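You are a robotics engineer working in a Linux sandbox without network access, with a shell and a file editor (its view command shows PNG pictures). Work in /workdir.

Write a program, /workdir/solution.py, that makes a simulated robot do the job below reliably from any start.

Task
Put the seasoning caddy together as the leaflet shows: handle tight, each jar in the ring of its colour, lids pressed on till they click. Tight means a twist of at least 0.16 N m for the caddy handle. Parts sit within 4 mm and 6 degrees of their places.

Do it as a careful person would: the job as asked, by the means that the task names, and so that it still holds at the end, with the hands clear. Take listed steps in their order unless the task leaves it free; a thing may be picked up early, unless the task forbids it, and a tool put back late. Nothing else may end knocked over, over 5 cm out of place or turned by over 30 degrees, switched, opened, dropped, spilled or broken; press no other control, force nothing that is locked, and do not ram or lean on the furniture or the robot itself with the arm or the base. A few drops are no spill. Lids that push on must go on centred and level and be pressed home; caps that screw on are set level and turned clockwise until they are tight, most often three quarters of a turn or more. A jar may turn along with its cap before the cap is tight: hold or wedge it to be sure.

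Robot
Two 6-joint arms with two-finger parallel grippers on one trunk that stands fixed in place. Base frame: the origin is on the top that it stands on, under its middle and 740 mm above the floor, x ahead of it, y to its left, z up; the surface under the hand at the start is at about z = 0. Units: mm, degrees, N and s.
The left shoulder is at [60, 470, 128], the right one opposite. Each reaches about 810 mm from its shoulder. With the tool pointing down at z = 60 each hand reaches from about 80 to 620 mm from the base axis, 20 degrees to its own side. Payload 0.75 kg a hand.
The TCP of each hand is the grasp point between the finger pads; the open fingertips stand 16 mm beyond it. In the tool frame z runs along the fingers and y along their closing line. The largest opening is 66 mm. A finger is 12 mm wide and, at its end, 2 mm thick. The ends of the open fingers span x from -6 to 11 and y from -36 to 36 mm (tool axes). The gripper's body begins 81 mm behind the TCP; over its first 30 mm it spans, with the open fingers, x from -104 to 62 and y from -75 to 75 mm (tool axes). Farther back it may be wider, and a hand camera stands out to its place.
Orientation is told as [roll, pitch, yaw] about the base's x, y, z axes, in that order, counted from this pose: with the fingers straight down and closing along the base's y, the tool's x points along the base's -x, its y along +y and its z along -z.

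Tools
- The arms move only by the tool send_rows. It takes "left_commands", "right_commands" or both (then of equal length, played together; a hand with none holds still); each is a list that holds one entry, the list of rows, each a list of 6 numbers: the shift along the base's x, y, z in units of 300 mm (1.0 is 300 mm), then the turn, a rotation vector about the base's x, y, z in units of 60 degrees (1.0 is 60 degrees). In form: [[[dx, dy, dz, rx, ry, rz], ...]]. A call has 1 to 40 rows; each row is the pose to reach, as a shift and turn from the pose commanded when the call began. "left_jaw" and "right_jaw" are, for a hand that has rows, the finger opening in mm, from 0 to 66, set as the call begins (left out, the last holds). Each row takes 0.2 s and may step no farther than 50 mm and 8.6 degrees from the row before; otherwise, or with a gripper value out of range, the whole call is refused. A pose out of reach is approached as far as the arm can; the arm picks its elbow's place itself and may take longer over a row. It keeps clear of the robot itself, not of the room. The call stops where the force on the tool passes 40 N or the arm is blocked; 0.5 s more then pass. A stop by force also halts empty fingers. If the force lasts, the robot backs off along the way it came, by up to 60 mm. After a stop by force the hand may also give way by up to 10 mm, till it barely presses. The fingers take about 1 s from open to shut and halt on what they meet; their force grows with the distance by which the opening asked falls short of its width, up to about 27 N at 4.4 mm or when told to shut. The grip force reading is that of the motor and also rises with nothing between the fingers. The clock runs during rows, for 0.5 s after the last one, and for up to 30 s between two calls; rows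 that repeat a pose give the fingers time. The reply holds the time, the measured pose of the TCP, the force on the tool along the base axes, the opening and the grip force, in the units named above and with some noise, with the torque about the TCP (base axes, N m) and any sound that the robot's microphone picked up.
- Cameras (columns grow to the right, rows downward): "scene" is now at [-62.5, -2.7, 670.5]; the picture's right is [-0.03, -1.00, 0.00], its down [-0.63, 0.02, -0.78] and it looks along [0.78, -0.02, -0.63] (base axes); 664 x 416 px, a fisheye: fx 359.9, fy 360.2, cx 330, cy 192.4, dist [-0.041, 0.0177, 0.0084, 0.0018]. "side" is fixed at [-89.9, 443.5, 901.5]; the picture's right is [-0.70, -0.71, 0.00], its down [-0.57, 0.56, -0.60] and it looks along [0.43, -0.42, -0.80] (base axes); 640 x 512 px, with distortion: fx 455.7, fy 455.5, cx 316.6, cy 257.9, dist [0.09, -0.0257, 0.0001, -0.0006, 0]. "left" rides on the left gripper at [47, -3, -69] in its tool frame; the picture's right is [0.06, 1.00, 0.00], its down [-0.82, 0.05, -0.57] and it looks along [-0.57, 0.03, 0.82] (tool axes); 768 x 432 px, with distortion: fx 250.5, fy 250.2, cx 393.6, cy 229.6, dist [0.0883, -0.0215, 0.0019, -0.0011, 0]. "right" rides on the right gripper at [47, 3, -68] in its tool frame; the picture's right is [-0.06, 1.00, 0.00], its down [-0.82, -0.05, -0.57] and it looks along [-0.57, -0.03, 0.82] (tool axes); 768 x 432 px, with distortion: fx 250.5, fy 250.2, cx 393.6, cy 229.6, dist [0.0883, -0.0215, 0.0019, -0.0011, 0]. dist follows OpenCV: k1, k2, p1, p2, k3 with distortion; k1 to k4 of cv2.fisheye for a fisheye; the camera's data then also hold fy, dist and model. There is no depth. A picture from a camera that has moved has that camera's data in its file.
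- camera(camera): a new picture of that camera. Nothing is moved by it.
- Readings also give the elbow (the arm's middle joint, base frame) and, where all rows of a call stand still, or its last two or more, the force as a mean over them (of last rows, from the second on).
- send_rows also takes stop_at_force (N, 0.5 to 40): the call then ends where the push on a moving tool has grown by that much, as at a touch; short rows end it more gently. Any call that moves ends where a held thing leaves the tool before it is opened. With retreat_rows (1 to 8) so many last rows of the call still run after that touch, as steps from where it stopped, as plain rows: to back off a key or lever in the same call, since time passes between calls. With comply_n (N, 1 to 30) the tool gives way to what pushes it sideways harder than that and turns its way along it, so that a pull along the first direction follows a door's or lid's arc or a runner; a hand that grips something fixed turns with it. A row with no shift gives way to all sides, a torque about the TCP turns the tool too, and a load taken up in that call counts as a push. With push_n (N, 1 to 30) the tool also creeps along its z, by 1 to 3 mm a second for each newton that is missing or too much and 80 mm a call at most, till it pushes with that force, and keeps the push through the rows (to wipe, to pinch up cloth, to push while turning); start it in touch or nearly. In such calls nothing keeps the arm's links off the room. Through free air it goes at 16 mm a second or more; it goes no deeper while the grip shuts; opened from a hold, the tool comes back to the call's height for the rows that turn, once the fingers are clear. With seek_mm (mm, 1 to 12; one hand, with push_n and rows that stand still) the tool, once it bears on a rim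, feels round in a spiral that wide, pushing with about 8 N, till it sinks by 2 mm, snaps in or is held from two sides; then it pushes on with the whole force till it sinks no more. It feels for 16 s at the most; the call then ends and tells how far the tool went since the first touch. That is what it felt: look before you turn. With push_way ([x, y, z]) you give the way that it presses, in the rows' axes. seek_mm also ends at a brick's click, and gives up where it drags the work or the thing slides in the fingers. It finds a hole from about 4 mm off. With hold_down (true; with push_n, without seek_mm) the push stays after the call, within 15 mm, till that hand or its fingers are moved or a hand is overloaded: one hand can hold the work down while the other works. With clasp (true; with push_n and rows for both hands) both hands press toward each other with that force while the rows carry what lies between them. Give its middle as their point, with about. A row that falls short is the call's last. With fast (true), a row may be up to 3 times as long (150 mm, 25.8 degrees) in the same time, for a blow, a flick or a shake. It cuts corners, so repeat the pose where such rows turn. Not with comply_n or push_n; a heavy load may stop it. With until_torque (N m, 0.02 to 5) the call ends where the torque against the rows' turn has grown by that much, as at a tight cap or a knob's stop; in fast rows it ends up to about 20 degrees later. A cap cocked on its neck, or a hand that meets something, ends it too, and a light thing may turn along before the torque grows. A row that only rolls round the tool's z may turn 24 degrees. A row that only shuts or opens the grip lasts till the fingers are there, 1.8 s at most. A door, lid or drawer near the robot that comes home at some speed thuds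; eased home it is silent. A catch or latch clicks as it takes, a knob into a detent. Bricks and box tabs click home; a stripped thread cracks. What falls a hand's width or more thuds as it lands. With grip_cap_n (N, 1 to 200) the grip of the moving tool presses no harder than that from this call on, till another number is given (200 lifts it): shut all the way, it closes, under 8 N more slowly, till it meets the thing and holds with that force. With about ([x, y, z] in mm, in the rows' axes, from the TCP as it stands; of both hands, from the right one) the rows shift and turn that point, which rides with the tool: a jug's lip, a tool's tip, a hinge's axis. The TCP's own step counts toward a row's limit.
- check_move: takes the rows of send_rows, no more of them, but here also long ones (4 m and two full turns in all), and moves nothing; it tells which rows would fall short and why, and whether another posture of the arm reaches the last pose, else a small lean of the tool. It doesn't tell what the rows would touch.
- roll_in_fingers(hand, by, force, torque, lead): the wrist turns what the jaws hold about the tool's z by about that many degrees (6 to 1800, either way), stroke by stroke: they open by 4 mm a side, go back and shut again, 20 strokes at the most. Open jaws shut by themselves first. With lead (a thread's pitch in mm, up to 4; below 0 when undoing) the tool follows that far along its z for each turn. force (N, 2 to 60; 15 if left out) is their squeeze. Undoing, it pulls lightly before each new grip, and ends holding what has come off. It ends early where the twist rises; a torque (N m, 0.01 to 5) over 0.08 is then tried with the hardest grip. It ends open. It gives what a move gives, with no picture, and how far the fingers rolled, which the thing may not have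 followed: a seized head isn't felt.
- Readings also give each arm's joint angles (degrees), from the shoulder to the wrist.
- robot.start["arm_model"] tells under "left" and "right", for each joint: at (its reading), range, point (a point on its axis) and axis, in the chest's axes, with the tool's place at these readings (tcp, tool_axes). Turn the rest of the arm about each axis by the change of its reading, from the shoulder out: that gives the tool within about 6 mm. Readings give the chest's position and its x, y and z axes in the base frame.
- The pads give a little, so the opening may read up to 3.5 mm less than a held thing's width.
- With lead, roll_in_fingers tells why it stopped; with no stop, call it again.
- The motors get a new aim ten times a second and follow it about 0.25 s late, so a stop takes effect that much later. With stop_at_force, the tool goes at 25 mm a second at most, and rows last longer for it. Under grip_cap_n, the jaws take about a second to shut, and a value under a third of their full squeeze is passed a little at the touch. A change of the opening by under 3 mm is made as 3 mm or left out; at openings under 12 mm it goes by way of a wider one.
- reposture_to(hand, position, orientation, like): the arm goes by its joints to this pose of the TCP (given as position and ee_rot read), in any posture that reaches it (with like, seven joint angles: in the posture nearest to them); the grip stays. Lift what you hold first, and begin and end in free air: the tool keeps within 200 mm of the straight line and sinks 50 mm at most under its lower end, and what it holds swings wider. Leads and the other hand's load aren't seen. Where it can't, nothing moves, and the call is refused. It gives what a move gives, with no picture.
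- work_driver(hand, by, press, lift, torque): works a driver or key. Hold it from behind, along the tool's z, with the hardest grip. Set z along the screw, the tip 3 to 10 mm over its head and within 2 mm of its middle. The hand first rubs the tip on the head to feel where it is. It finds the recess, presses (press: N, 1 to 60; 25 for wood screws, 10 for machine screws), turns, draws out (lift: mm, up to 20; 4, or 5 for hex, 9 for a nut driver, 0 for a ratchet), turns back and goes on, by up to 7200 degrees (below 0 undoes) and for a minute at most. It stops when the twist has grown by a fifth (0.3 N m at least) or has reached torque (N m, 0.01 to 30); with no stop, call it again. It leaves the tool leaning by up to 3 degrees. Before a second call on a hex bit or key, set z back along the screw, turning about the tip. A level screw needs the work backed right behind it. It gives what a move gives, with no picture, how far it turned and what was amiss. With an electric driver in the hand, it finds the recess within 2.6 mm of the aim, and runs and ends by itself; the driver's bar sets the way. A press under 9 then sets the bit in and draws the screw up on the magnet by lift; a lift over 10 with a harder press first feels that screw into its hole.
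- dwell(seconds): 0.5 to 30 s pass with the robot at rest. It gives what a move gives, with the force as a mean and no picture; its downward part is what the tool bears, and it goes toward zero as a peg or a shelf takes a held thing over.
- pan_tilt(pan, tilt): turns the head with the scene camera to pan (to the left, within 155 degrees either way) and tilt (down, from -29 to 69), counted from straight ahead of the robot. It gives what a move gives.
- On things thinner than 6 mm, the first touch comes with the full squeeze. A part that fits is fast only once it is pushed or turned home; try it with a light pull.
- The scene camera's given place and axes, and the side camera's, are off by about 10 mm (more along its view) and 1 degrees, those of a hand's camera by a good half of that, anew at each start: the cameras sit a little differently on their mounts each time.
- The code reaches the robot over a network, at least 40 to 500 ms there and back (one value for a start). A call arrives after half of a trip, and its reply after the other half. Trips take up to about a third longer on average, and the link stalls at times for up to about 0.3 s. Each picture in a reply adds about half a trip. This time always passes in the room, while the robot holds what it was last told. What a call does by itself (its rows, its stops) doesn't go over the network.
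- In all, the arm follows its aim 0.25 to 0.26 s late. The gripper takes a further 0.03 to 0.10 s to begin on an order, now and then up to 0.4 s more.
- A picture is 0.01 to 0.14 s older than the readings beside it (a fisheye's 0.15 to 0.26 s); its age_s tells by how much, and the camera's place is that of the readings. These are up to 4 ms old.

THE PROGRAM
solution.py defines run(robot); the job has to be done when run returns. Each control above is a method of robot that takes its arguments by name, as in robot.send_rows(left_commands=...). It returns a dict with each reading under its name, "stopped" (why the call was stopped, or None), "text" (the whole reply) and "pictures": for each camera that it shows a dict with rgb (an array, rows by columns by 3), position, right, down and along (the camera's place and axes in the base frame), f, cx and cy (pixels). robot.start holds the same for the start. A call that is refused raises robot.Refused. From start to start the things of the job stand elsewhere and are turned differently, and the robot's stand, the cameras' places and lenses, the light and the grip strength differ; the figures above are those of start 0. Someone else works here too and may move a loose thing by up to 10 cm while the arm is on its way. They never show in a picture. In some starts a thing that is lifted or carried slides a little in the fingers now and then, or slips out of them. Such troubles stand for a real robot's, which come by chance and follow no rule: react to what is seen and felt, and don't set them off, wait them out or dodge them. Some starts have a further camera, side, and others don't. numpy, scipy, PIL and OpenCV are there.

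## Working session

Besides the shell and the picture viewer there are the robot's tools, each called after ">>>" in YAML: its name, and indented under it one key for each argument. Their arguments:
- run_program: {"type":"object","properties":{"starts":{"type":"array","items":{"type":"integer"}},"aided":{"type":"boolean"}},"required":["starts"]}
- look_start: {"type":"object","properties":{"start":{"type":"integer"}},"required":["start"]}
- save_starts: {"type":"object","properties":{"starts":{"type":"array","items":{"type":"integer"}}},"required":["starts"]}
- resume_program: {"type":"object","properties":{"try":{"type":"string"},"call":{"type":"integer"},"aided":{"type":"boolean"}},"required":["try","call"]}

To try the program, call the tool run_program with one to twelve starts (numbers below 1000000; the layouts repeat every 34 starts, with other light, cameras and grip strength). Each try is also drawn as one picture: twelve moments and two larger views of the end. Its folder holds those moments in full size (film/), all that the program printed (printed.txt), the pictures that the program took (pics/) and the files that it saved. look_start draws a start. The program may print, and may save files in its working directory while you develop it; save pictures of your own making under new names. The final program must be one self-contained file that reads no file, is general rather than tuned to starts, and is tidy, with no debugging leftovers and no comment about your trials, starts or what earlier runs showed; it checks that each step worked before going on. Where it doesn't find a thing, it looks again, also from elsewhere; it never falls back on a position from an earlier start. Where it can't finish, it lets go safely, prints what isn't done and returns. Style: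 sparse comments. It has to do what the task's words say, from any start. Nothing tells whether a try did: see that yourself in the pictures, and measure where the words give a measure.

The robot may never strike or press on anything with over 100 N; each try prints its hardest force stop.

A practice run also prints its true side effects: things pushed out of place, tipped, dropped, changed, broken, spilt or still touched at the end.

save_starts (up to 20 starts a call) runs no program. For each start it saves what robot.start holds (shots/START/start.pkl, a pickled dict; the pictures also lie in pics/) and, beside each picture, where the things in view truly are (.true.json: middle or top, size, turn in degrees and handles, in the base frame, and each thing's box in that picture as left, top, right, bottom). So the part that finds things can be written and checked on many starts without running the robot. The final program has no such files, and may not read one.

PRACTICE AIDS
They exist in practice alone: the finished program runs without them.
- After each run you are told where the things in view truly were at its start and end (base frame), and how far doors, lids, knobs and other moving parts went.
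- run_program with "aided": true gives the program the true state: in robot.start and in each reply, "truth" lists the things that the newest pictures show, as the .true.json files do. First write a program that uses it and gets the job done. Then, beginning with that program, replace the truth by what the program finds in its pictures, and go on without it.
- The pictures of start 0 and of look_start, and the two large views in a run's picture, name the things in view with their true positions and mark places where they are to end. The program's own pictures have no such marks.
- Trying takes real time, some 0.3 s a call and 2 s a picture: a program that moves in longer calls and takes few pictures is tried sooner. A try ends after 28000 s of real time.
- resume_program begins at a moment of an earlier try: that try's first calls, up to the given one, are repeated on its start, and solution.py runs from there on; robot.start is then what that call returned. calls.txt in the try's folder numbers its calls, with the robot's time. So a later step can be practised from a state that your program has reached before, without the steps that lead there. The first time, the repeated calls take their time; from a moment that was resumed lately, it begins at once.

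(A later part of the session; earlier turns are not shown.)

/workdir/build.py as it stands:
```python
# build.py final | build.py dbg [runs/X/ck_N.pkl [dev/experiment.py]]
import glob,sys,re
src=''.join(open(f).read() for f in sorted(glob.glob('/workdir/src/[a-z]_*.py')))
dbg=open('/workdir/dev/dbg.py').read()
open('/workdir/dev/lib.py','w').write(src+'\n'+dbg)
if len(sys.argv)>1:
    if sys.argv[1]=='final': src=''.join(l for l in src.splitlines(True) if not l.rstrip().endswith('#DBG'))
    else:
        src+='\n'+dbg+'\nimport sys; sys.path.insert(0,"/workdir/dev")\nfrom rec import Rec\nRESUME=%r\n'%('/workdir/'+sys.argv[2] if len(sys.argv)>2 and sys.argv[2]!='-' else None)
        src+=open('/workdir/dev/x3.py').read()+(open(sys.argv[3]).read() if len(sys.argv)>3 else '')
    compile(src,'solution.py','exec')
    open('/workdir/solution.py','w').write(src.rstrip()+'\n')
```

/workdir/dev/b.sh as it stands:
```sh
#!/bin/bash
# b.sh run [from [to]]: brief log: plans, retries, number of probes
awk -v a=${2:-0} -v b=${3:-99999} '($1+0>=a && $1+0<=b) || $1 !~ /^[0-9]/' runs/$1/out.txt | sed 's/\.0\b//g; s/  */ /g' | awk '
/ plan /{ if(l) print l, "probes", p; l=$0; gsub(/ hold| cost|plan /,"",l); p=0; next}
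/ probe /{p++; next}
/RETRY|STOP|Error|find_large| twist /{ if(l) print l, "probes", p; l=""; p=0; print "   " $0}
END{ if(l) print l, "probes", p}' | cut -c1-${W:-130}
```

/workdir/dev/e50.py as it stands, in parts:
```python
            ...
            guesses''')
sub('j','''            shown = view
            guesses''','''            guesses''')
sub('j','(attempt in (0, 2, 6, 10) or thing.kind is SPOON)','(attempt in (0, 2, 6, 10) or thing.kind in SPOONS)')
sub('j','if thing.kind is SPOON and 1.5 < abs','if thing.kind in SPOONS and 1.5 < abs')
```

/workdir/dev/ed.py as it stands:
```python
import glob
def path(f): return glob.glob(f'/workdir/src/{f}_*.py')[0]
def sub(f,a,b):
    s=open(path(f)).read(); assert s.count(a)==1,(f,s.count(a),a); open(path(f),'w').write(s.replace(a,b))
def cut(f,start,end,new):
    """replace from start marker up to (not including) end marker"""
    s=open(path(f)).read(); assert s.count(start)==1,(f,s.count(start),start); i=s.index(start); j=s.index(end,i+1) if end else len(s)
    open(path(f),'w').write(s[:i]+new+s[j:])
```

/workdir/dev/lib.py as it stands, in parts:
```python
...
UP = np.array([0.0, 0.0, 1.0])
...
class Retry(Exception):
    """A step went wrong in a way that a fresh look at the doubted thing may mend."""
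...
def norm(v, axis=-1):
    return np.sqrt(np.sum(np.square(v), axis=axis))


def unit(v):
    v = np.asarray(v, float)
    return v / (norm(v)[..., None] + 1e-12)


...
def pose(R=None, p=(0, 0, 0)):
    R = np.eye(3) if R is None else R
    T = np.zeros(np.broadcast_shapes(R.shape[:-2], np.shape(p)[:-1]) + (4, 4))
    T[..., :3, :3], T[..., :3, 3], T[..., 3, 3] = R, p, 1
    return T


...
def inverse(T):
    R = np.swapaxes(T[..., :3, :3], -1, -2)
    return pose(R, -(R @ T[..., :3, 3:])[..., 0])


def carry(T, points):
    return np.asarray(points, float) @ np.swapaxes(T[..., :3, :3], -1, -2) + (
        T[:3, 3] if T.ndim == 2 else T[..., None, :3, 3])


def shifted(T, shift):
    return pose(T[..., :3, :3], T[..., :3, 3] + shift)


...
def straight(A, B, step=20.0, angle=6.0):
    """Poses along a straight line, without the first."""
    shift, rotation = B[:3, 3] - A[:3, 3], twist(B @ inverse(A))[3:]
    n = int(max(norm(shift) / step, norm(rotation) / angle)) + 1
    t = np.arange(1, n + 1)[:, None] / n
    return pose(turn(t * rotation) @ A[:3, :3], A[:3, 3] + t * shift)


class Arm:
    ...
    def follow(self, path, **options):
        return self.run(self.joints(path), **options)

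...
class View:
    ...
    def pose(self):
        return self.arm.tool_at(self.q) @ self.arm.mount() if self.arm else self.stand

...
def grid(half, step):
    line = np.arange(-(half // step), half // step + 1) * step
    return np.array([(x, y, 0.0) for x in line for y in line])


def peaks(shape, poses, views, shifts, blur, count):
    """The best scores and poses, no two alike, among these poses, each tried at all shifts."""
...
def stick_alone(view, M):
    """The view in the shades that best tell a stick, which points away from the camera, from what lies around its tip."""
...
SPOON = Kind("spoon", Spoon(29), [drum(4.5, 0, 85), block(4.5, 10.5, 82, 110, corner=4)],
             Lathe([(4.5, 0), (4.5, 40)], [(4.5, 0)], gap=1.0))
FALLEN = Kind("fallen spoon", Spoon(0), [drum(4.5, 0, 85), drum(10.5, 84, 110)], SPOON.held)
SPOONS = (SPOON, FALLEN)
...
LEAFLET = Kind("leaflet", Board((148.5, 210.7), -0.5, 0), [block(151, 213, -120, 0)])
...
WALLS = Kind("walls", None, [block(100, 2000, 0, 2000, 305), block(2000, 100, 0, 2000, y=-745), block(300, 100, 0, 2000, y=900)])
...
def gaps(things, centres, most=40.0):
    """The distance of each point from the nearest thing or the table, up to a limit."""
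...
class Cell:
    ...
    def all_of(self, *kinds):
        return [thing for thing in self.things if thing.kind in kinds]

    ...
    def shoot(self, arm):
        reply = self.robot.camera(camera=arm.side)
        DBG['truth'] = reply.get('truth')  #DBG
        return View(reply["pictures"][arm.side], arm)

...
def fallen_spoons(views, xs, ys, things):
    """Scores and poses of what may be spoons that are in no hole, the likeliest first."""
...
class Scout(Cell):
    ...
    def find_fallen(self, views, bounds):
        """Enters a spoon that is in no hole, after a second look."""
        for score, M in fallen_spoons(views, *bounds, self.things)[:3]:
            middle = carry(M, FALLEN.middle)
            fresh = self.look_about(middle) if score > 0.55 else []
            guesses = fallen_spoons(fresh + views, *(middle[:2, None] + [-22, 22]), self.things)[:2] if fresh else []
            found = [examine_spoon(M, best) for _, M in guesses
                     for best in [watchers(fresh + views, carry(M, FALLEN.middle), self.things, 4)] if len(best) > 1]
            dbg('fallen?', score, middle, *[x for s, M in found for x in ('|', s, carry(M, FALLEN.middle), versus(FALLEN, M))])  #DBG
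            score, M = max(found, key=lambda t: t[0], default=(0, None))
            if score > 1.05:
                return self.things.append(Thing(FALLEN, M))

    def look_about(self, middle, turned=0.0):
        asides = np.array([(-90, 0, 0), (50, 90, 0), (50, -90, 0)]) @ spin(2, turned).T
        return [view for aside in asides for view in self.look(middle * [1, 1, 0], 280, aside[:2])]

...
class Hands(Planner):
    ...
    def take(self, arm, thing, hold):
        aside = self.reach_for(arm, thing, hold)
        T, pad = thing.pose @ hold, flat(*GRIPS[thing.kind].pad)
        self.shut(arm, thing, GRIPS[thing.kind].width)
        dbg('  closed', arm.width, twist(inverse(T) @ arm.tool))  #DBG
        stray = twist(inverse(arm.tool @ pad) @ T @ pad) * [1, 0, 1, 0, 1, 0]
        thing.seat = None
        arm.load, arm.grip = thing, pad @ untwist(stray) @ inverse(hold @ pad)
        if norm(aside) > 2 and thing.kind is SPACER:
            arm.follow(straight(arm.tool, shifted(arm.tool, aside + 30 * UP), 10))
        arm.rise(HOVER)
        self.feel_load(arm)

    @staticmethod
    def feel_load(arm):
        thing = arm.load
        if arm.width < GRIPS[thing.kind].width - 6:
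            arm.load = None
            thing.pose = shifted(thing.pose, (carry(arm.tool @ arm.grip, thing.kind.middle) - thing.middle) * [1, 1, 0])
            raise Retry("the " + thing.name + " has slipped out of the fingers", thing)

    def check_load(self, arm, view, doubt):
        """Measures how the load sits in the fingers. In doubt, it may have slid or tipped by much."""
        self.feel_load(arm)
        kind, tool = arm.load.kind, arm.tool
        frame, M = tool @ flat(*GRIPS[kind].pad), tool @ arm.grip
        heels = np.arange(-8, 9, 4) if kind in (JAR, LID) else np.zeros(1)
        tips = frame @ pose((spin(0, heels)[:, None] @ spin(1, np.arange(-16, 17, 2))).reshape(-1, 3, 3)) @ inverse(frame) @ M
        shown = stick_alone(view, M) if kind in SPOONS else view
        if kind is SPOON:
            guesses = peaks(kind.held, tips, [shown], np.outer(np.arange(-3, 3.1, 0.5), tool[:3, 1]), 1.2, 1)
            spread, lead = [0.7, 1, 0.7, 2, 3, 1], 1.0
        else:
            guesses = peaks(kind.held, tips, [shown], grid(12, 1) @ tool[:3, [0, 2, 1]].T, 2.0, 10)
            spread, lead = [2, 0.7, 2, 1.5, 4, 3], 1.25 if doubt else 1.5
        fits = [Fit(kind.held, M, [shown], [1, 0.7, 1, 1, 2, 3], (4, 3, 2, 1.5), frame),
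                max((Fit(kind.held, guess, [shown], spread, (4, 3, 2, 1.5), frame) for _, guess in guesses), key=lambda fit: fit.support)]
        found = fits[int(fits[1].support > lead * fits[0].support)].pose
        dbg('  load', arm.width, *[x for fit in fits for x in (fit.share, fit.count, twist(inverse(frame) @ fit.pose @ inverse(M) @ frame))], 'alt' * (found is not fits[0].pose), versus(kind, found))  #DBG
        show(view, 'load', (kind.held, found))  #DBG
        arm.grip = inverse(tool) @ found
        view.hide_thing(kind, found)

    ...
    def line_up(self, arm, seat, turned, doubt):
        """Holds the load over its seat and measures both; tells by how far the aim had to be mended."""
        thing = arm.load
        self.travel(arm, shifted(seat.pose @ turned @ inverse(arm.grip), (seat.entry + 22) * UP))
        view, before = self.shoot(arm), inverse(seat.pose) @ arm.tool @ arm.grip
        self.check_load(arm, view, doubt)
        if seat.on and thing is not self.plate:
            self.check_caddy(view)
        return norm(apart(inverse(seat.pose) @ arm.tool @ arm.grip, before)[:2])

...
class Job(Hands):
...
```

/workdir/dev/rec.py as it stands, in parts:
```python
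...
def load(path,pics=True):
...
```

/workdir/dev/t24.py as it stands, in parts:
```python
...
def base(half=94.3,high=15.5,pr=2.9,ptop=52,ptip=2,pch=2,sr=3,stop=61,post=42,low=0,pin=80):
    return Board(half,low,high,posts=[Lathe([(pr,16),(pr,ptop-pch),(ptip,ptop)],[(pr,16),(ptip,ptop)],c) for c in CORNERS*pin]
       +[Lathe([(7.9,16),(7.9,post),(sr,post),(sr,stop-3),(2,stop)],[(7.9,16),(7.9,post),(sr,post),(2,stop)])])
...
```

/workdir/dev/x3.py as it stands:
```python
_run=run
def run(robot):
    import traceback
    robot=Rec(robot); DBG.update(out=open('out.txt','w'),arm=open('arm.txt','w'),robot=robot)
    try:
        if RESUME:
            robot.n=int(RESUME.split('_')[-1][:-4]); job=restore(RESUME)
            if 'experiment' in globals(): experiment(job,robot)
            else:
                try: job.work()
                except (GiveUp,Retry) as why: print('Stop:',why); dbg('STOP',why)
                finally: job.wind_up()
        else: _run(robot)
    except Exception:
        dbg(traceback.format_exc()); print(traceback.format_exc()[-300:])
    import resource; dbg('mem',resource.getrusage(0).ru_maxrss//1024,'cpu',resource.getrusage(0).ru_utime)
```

```bash
cd /workdir && W=170 bash dev/b.sh 047_start243; grep -E "fallen\?| load |probe|closed" runs/047_start243/out.txt | cut -c1-200 | head -70
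```

```text
766 fallen spoon [335 -350 14.8] 89.77 right 0 25.15 0.14 5.06 to [180 -135 4.5] 90.00 False probes 1
784 fallen spoon [122 -136 3] 91.58 right 13 86.77 61.77 5.06 to [250 -330 14.5] 90.00 False probes 1
801 fallen spoon [304 -331 15.4] 89.14 right 9 11.73 0.01 5.06 to [225 -131 17.7] 0.00 True probes 1
828 fallen spoon [327 -472 14] 89.81 right 0 26.10 0.56 5.06 to [164 -234 4.5] 90.00 False probes 1
845 fallen spoon [119 -186 6.1] 88.40 right 9 11.71 0.01 5.06 to [297 -207 17.7] 0.00 True probes 6
909 fallen spoon [361 -499 13.8] 91.33 right 13 26.16 0.84 5.06 to [86.1 -83.9 4.5] 90.00 False probes 1
930 fallen spoon [132 -38 5.9] 88.48 left 9 11.57 0.01 5.06 to [300 -59.4 18.2] 0.00 True probes 1
958 fallen spoon [326 -244 6.6] 87.32 right 13 126.54 100.35 5.14 to [125 -190 4.5] 90.00 False probes 0
   967 RETRY the fingers missed the fallen spoon
982 fallen spoon [325 -244 10.5] 84.63 right 9 94.99 81.90 5.14 to [373 -135 17.9] 0.00 True probes 0
   989 RETRY the fingers missed the fallen spoon
998 spoon [224 -132 72.7] 1.14 right 3 0.35 0.02 0.00 to [225 -131 17.9] 0.00 True probes 1
1021 spoon [296 -207 73.2] 0.16 right 13 0.00 0.00 0.00 to [373 -135 17.7] 0.00 True probes 1
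1047 spoon [300 -59.9 72.9] 0.35 right 4 0.00 0.00 0.00 to [297 -208 17.9] 0.00 True probes 1
1074 spoon [414 -389 65] 1.48 right 4 0.02 0.02 0.00 to [300 -59.3 18] 0.00 True probes 0
   1082 RETRY the fingers missed the spoon
   1133 RETRY no hold on the fallen spoon gets it to its place
1160 fallen spoon [327 -244 5.4] 90.26 right 13 143.87 118.55 5.06 to [86.1 -83.9 4.5] 90.00 False probes 0
   1174 RETRY the hand was stopped: stopped in row 2 (right hand): the held thing left the tool; the commanded pose is now the measured one
   1176 RETRY the fallen spoon has slipped out of the fingers
1191 fallen spoon [130 -42.3 4.6] 91.10 left 9 13.20 0.25 5.06 to [300 -59.3 18] 0.00 True probes 1
1218 spoon [300 -58.4 73.1] 0.54 right 13 1.01 1.01 0.00 to [301 -59.1 18.1] 0.00 True probes 1
664 fallen? 0.87 [338 -349 13.1] | 1.65 [335 -350 14.8] T[-2.3 -5.5 -0.2] tilt 90/90
682 fallen? 0.87 [325 -472 13.6] | 1.58 [327 -472 14.0] T[-3.7 -4.5 -1.0] tilt 90/90 | 1.57 [362 -498 13.6] T[-3.8 -5.6 -1.4] tilt 90/90
700 fallen? 0.87 [358 -502 14.4] | 1.61 [361 -499 13.8] T[-4.6 -6.6 -1.2] tilt 91/90
766 fallen? 0.73 [328 -245 6.0] | 1.42 [326 -244 6.6] T[-0.7 -4.4 1.6] tilt 87/90
774   closed 8.10 [0 0.1 1.1 0 0 0.4]
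777   load 8.10 0.47 72 [-1.5 1.0 0.1 0.2 3.9 1.4] 0.49 86 [-7.5 -0.1 12.0 0.1 -3.3 -0.7]  T[2.0 -0.6 1.9] tilt 86/92
780    probe [0 0] [2.1 0.2 1.8]
792   closed 8.10 [0.8 -0.1 -0.7 0 0.2 0.1]
795   load 8.10 0.58 74 [-1.1 -0.8 -1.9 0.1 3.3 -0.1] 0.76 69 [-5.8 -0.1 -8.4 -0.1 -4.8 -1.0]  T[-2.0 -4.5 3.2] tilt 93/92
797    probe [0 0] [-0.2 -1.3 2.9]
809   closed 8.10 [2.1 0.1 -3.1 -0.5 0.1 -0.1]
812   load 8.10 0.53 95 [0.3 0 0.1 0 -1.8 -0.5] 0.64 99 [-3.0 0.4 -4.3 0.3 2.8 -1.1]  T[2.7 -3.2 0.3] tilt 2/3
823    probe [0 0] [0.4 0.3 -31.4]
834   closed 8.10 [0.8 0.6 2.0 -0.3 0.4 0.3]
837   load 8.10 0.33 78 [-0.6 -0.6 0.1 -0.1 1.5 0] 0.68 71 [-7.9 -0.8 8.1 0.5 15.6 -1.0] alt T[3.3 -6.5 -4.7] tilt 74/93
841    probe [0 0] [1.4 0.4 -2.7]
852   closed 8.10 [1.4 -1.9 -1.1 0.6 0.4 -0.1]
856   load 8.10 0.48 83 [-0.7 0.7 -2.1 -0.1 3.2 -1.2] 0.54 95 [-2.3 0.6 -8.7 0.6 -0.9 -0.6]  T[-0.1 -4.7 3.2] tilt 3/1
862    probe [0 0] [0.3 0.9 2.9]
865   load 8.10 0.38 74 [0.6 -0.2 -0.5 0 1.6 0.4] 0.50 78 [2.0 -0.1 -10.0 0 -9.8 0.4] alt T[1.9 -14.6 3.4] tilt 10/3
871    probe [0 -0.5] [-0.1 -0.1 -10.4]
874   load 8.10 0.61 79 [-0.7 0.1 -0.2 0 -0.5 0.1] 0.68 54 [9.8 0.1 3.9 0.1 -8.2 -0.2]  T[1.5 -13.0 5.1] tilt 1/10
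879    probe [0.5 -1.0] [0.7 1.3 -8.7]
882   load 8.10 0.53 78 [0 0.1 -0.3 0.1 0.7 -0.7] 0.57 84 [-0.2 -0.2 6.0 0 11.7 0]  T[1.2 -13.8 14.0] tilt 1/12
885    probe [0.5 -1.0] [3.8 3.2 11.9]
888   load 8.10 0.55 79 [0.2 0.1 0.8 0.1 -0.4 0.1] 0.63 94 [2.3 -0.3 8.2 -0.5 9.1 0.6] alt T[-0.1 -6.4 7.7] tilt 9/16
891    probe [0 0] [-0.1 3.4 5.3]
894   load 8.10 0.52 73 [0.7 0 -1.2 0 3.8 0.7] 0.55 93 [-8.5 -0.3 2.4 -0.2 14.9 1.0] alt T[-0.3 -2.0 8.8] tilt 16/16
904    probe [0 0] [-1.3 0.9 -23.1]
916   closed 7.80 [-0.6 -0.6 1.3 0 -0.2 0]
920   load 8.10 0.14 68 [0 0.3 0 0 0 -0.9] 0.28 58 [7.3 0.6 13.7 -0.2 -15.3 -0.3] alt T[-5.1 -7.4 -12.0] tilt 75/91
926    probe [0 0] [-1.5 0.4 -8.3]
937   closed 7.80 [0 0.7 -0.8 -0.3 0.1 -0.2]
941   load 8.10 0.34 99 [-0.8 -1.1 -0.6 0 0.9 1.4] 0.36 91 [4.9 0.5 -15.3 0.4 -10.7 -0.2]  T[-0.4 -3.9 1.5] tilt 2/1
953    probe [0 0] [-0.2 -0.3 -29.6]
982 fallen? 0.76 [325 -245 9.8] | 1.34 [325 -244 10.5] T[-1.5 -5.2 5.5] tilt 85/90
1004   closed 6.80 [0.5 -0.6 1.2 0.2 0.2 0.1]
1007   load 6.80 0.58 28 [-0.3 -0.4 -0.1 0.7 -2.6 0.6] 0.57 27 [0 -1.4 0 0 -2.9 0]  T[0 -4.0 0] tilt 3/3 yaw -2.1
1016    probe [0 0] [-0.8 -0.2 -30.9]
1028   closed 6.50 [0.1 0.3 1.0 -0.1 -0.1 0]
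1031   load 6.50 0.29 46 [-0.1 -0.4 -0.1 -0.1 -1.9 -0.4] 0.38 45 [0 1.0 0 0.6 -2.0 0] alt T[1.0 -5.4 0.3] tilt 2/2 yaw -0.9
1042    probe [0 0] [-0.8 0.9 -31.4]
1055   closed 6.50 [0.1 0.5 -0.9 -0.1 0 -0.5]
1058   load 6.20 0.65 46 [-0.1 -0.2 -0.4 0.6 -1.2 0] 0.63 46 [0.1 -0.4 -0.1 0.5 -1.4 0]  T[-0.2 -4.9 1.1] tilt 1/2 yaw -0.6
1069    probe [0 0] [-0.1 0.8 -31.6]
1097 fallen? 0.65 [309 -298 54.9] | 0.59 [302 -264 29.8] T[-24.6 -24.8 24.8] tilt 115/90
1103 fallen? 0.62 [502 -296 87.6]
1109 fallen? 0.62 [432 -317 76.3] | 0.57 [383 -305 108] T[56.0 -66.3 103] tilt 9/90
1127 fallen? 0.70 [528 -255 47.1] | 0.38 [532 -262 50.7] T[160 -133 -22.3] tilt 81/0 | 0.41 [532 -262 50.6] T[160 -133 -22.4] tilt 83/0
1133 fallen? 0.55 [551 -356 62.1] | 1.08 [528 -281 62.0] T[201 -41.7 57.0] tilt 71/90 | 0.76 [530 -302 74.1] T[203 -63.5 69.1] tilt 41/90
1148 fallen? 0.66 [533 -233 41.7] | 0.39 [545 -259 86.1] T[173 -130 13.1] tilt 149/0
1154 fallen? 0.62 [438 -235 139] | 0.38 [408 -244 4.3] T[81.0 -5.3 -0.7] tilt 91/90
1160 fallen? 0.59 [354 -246 23.7] | 1.54 [327 -244 5.4] T[-0.5 -4.8 0.4] tilt 90/90
1168   closed 7.80 [-0.5 1.0 0.7 -0.1 -0.1 0.2]
1171   load 7.80 0.10 68 [0 -0.3 -0.1 0 0.3 0] 0.26 93 [-3.9 0.7 14.1 0 -26.9 -0.6] alt T[-0.1 -2.7 -9.9] tilt 63/92
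1191 fallen? 0.75 [129 -44.3 4.9] | 1.45 [130 -42.3 4.6] T[0.9 -2.3 -0.4] tilt 91/90 | 0.51 [156 -55.7 3.5] T[27.0 -15.7 -1.5] tilt 88/90
1198   closed 8.10 [-1.0 -0.2 0.9 0.2 0.2 0.1]
1202   load 8.10 0.43 99 [-0.5 1.0 -0.9 0 1.2 -0.8] 0.60 87 [5.6 -0.4 -14.5 -0.5 -11.8 0.4]  T[2.6 -1.7 3.1] tilt 1/2
1213    probe [0 0] [0 0.9 -29.5]
1226   closed 6.80 [1.3 0.2 1.5 -0.1 0.1 0]
1229   load 6.50 0.67 48 [0 0.3 -0.3 -0.5 -0.4 -0.1] 0.67 48 [0 0.4 -0.2 -0.4 -0.4 0]  T[1.6 -4.2 0.4] tilt 1/1 yaw -1.2
1238    probe [0 0] [-1.0 0.2 -31.6]
```

View /workdir/runs/047_start243/film.png

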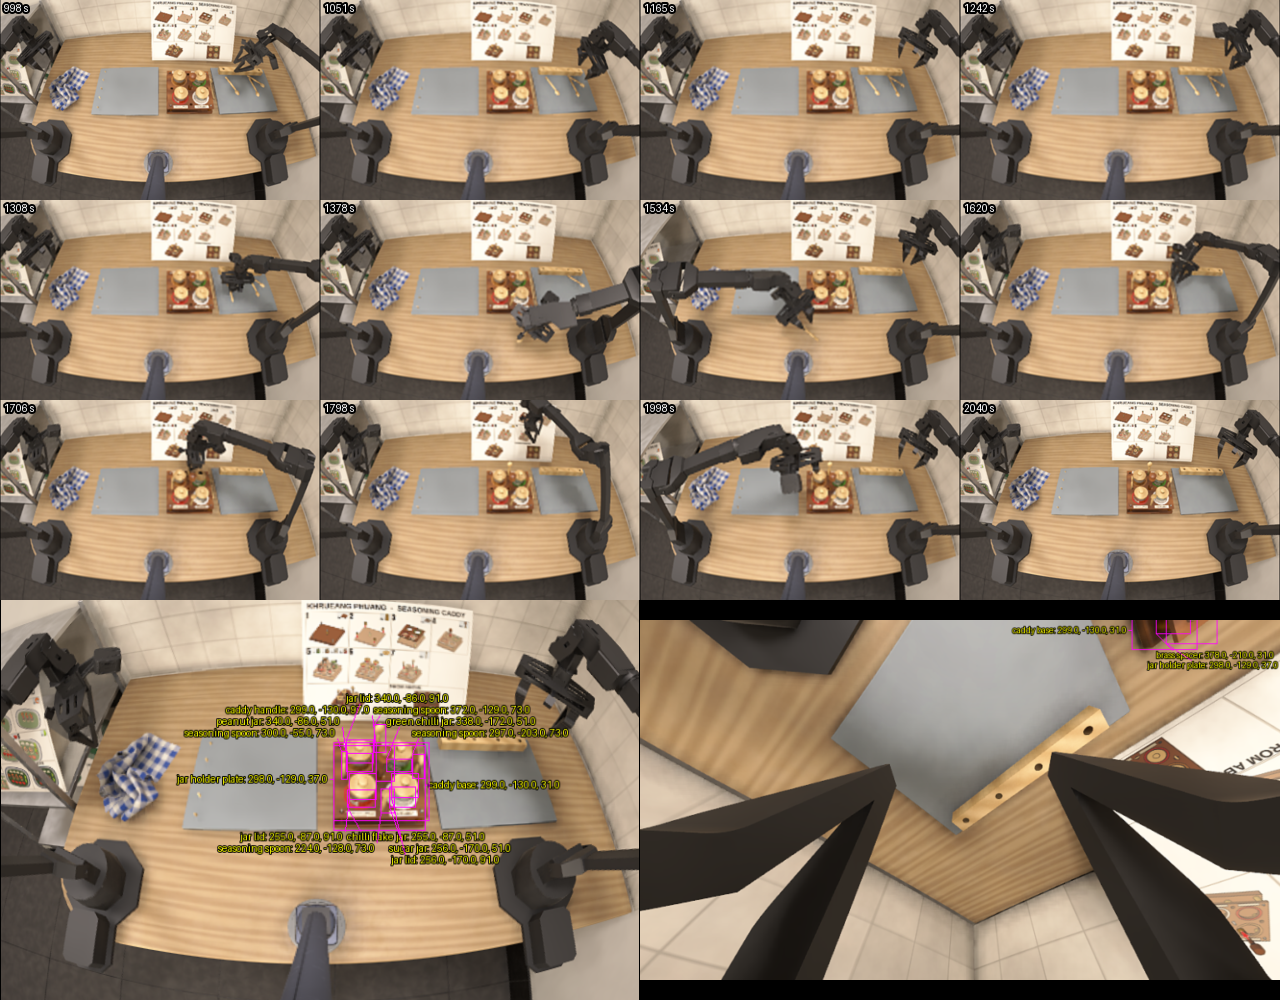

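```bash
cd /workdir/dev && cat > e52.py <<'EOF'
from ed import *
sub('j','''        shown = stick_alone(view, M) if kind in SPOONS else view
        if kind is SPOON:
            guesses''','''        if kind in SPOONS:
            shown = stick_alone(view, M)
            guesses''')
sub('j','''        else:
            guesses = peaks(kind.held, tips, [shown], grid(12, 1)''','''        else:
            shown = view
            guesses = peaks(kind.held, tips, [shown], grid(12, 1)''')
sub('j','''        view, before = self.shoot(arm), inverse(seat.pose) @ arm.tool @ arm.grip
        self.check_load(arm, view, doubt)
''','''        self.feel_load(arm)
        view, before = self.shoot(arm), inverse(seat.pose) @ arm.tool @ arm.grip
        if seat.on or thing.kind is not FALLEN:
            self.check_load(arm, view, doubt)
''')
sub('j','''        self.feel_load(arm)
        kind, tool = arm.load.kind, arm.tool
''','''        kind, tool = arm.load.kind, arm.tool
''')
sub('i','''        for score, M in fallen_spoons(views, *bounds, self.things)[:3]:
            middle = carry(M, FALLEN.middle)
            fresh = self.look_about(middle) if score > 0.55 else []
''','''        middles = np.array([carry(M, FALLEN.middle) for score, M in fallen_spoons(views, *bounds, self.things) if score > 0.55])
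        middles = middles.reshape(-1, 3)
        for middle in middles[gaps(self.all_of(LEAFLET, WALLS), middles + 10 * UP) > 8][:3]:
            fresh = self.look_about(middle)
''')
sub('i',"dbg('fallen?', score, middle,","dbg('fallen?', middle,")
EOF
python3 e52.py; cat > x27.py <<'EOF'

_travel=Job.travel
def _slip_travel(self,arm,goal,jaw=None):
    if arm.load and arm.load.kind is SPOON and norm(goal[:2,3]-arm.tool[:2,3])>60:
        rng=self.__dict__.setdefault('rng',np.random.default_rng(int(abs(self.arms[1].errors).sum()*1e6)))
        self.count=self.__dict__.get('count',rng.integers(1,5))-1
        if self.count==0:
            u=rng.uniform(-.1,1.3); t=np.clip(u,.02,1)
            p=arm.tool[:3,3]+t*(goal[:3,3]-arm.tool[:3,3]); p[2]=170 if t<1 else goal[2,3]
            if t<1 and norm(p[:2]-self.base.pose[:2,3])<110: p[2]=210
            T=pose((goal if t>.5 else arm.tool)[:3,:3],p+np.r_[rng.normal(0,4,2),0])
            try: _travel(self,arm,T)
            except Retry as why: dbg('no way',why)
            dbg('DROP',u,carry(arm.tool@arm.grip,np.zeros(3)))
            arm.follow(straight(arm.tool,shifted(arm.tool,unit((goal-arm.tool)[:3,3]*[1,1,0])*(40 if t<1 else 0)+25*UP),12),jaw=30)
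            raise Retry('test drop')
    return _travel(self,arm,goal,jaw)
Job.travel=_slip_travel
EOF
cd .. && grep -n "check_load" src/*; python3 build.py dbg - dev/x27.py
```

```text
src/j_hands.py:243:    def check_load(self, arm, view, doubt):
src/j_hands.py:285:            self.check_load(arm, view, doubt)
```

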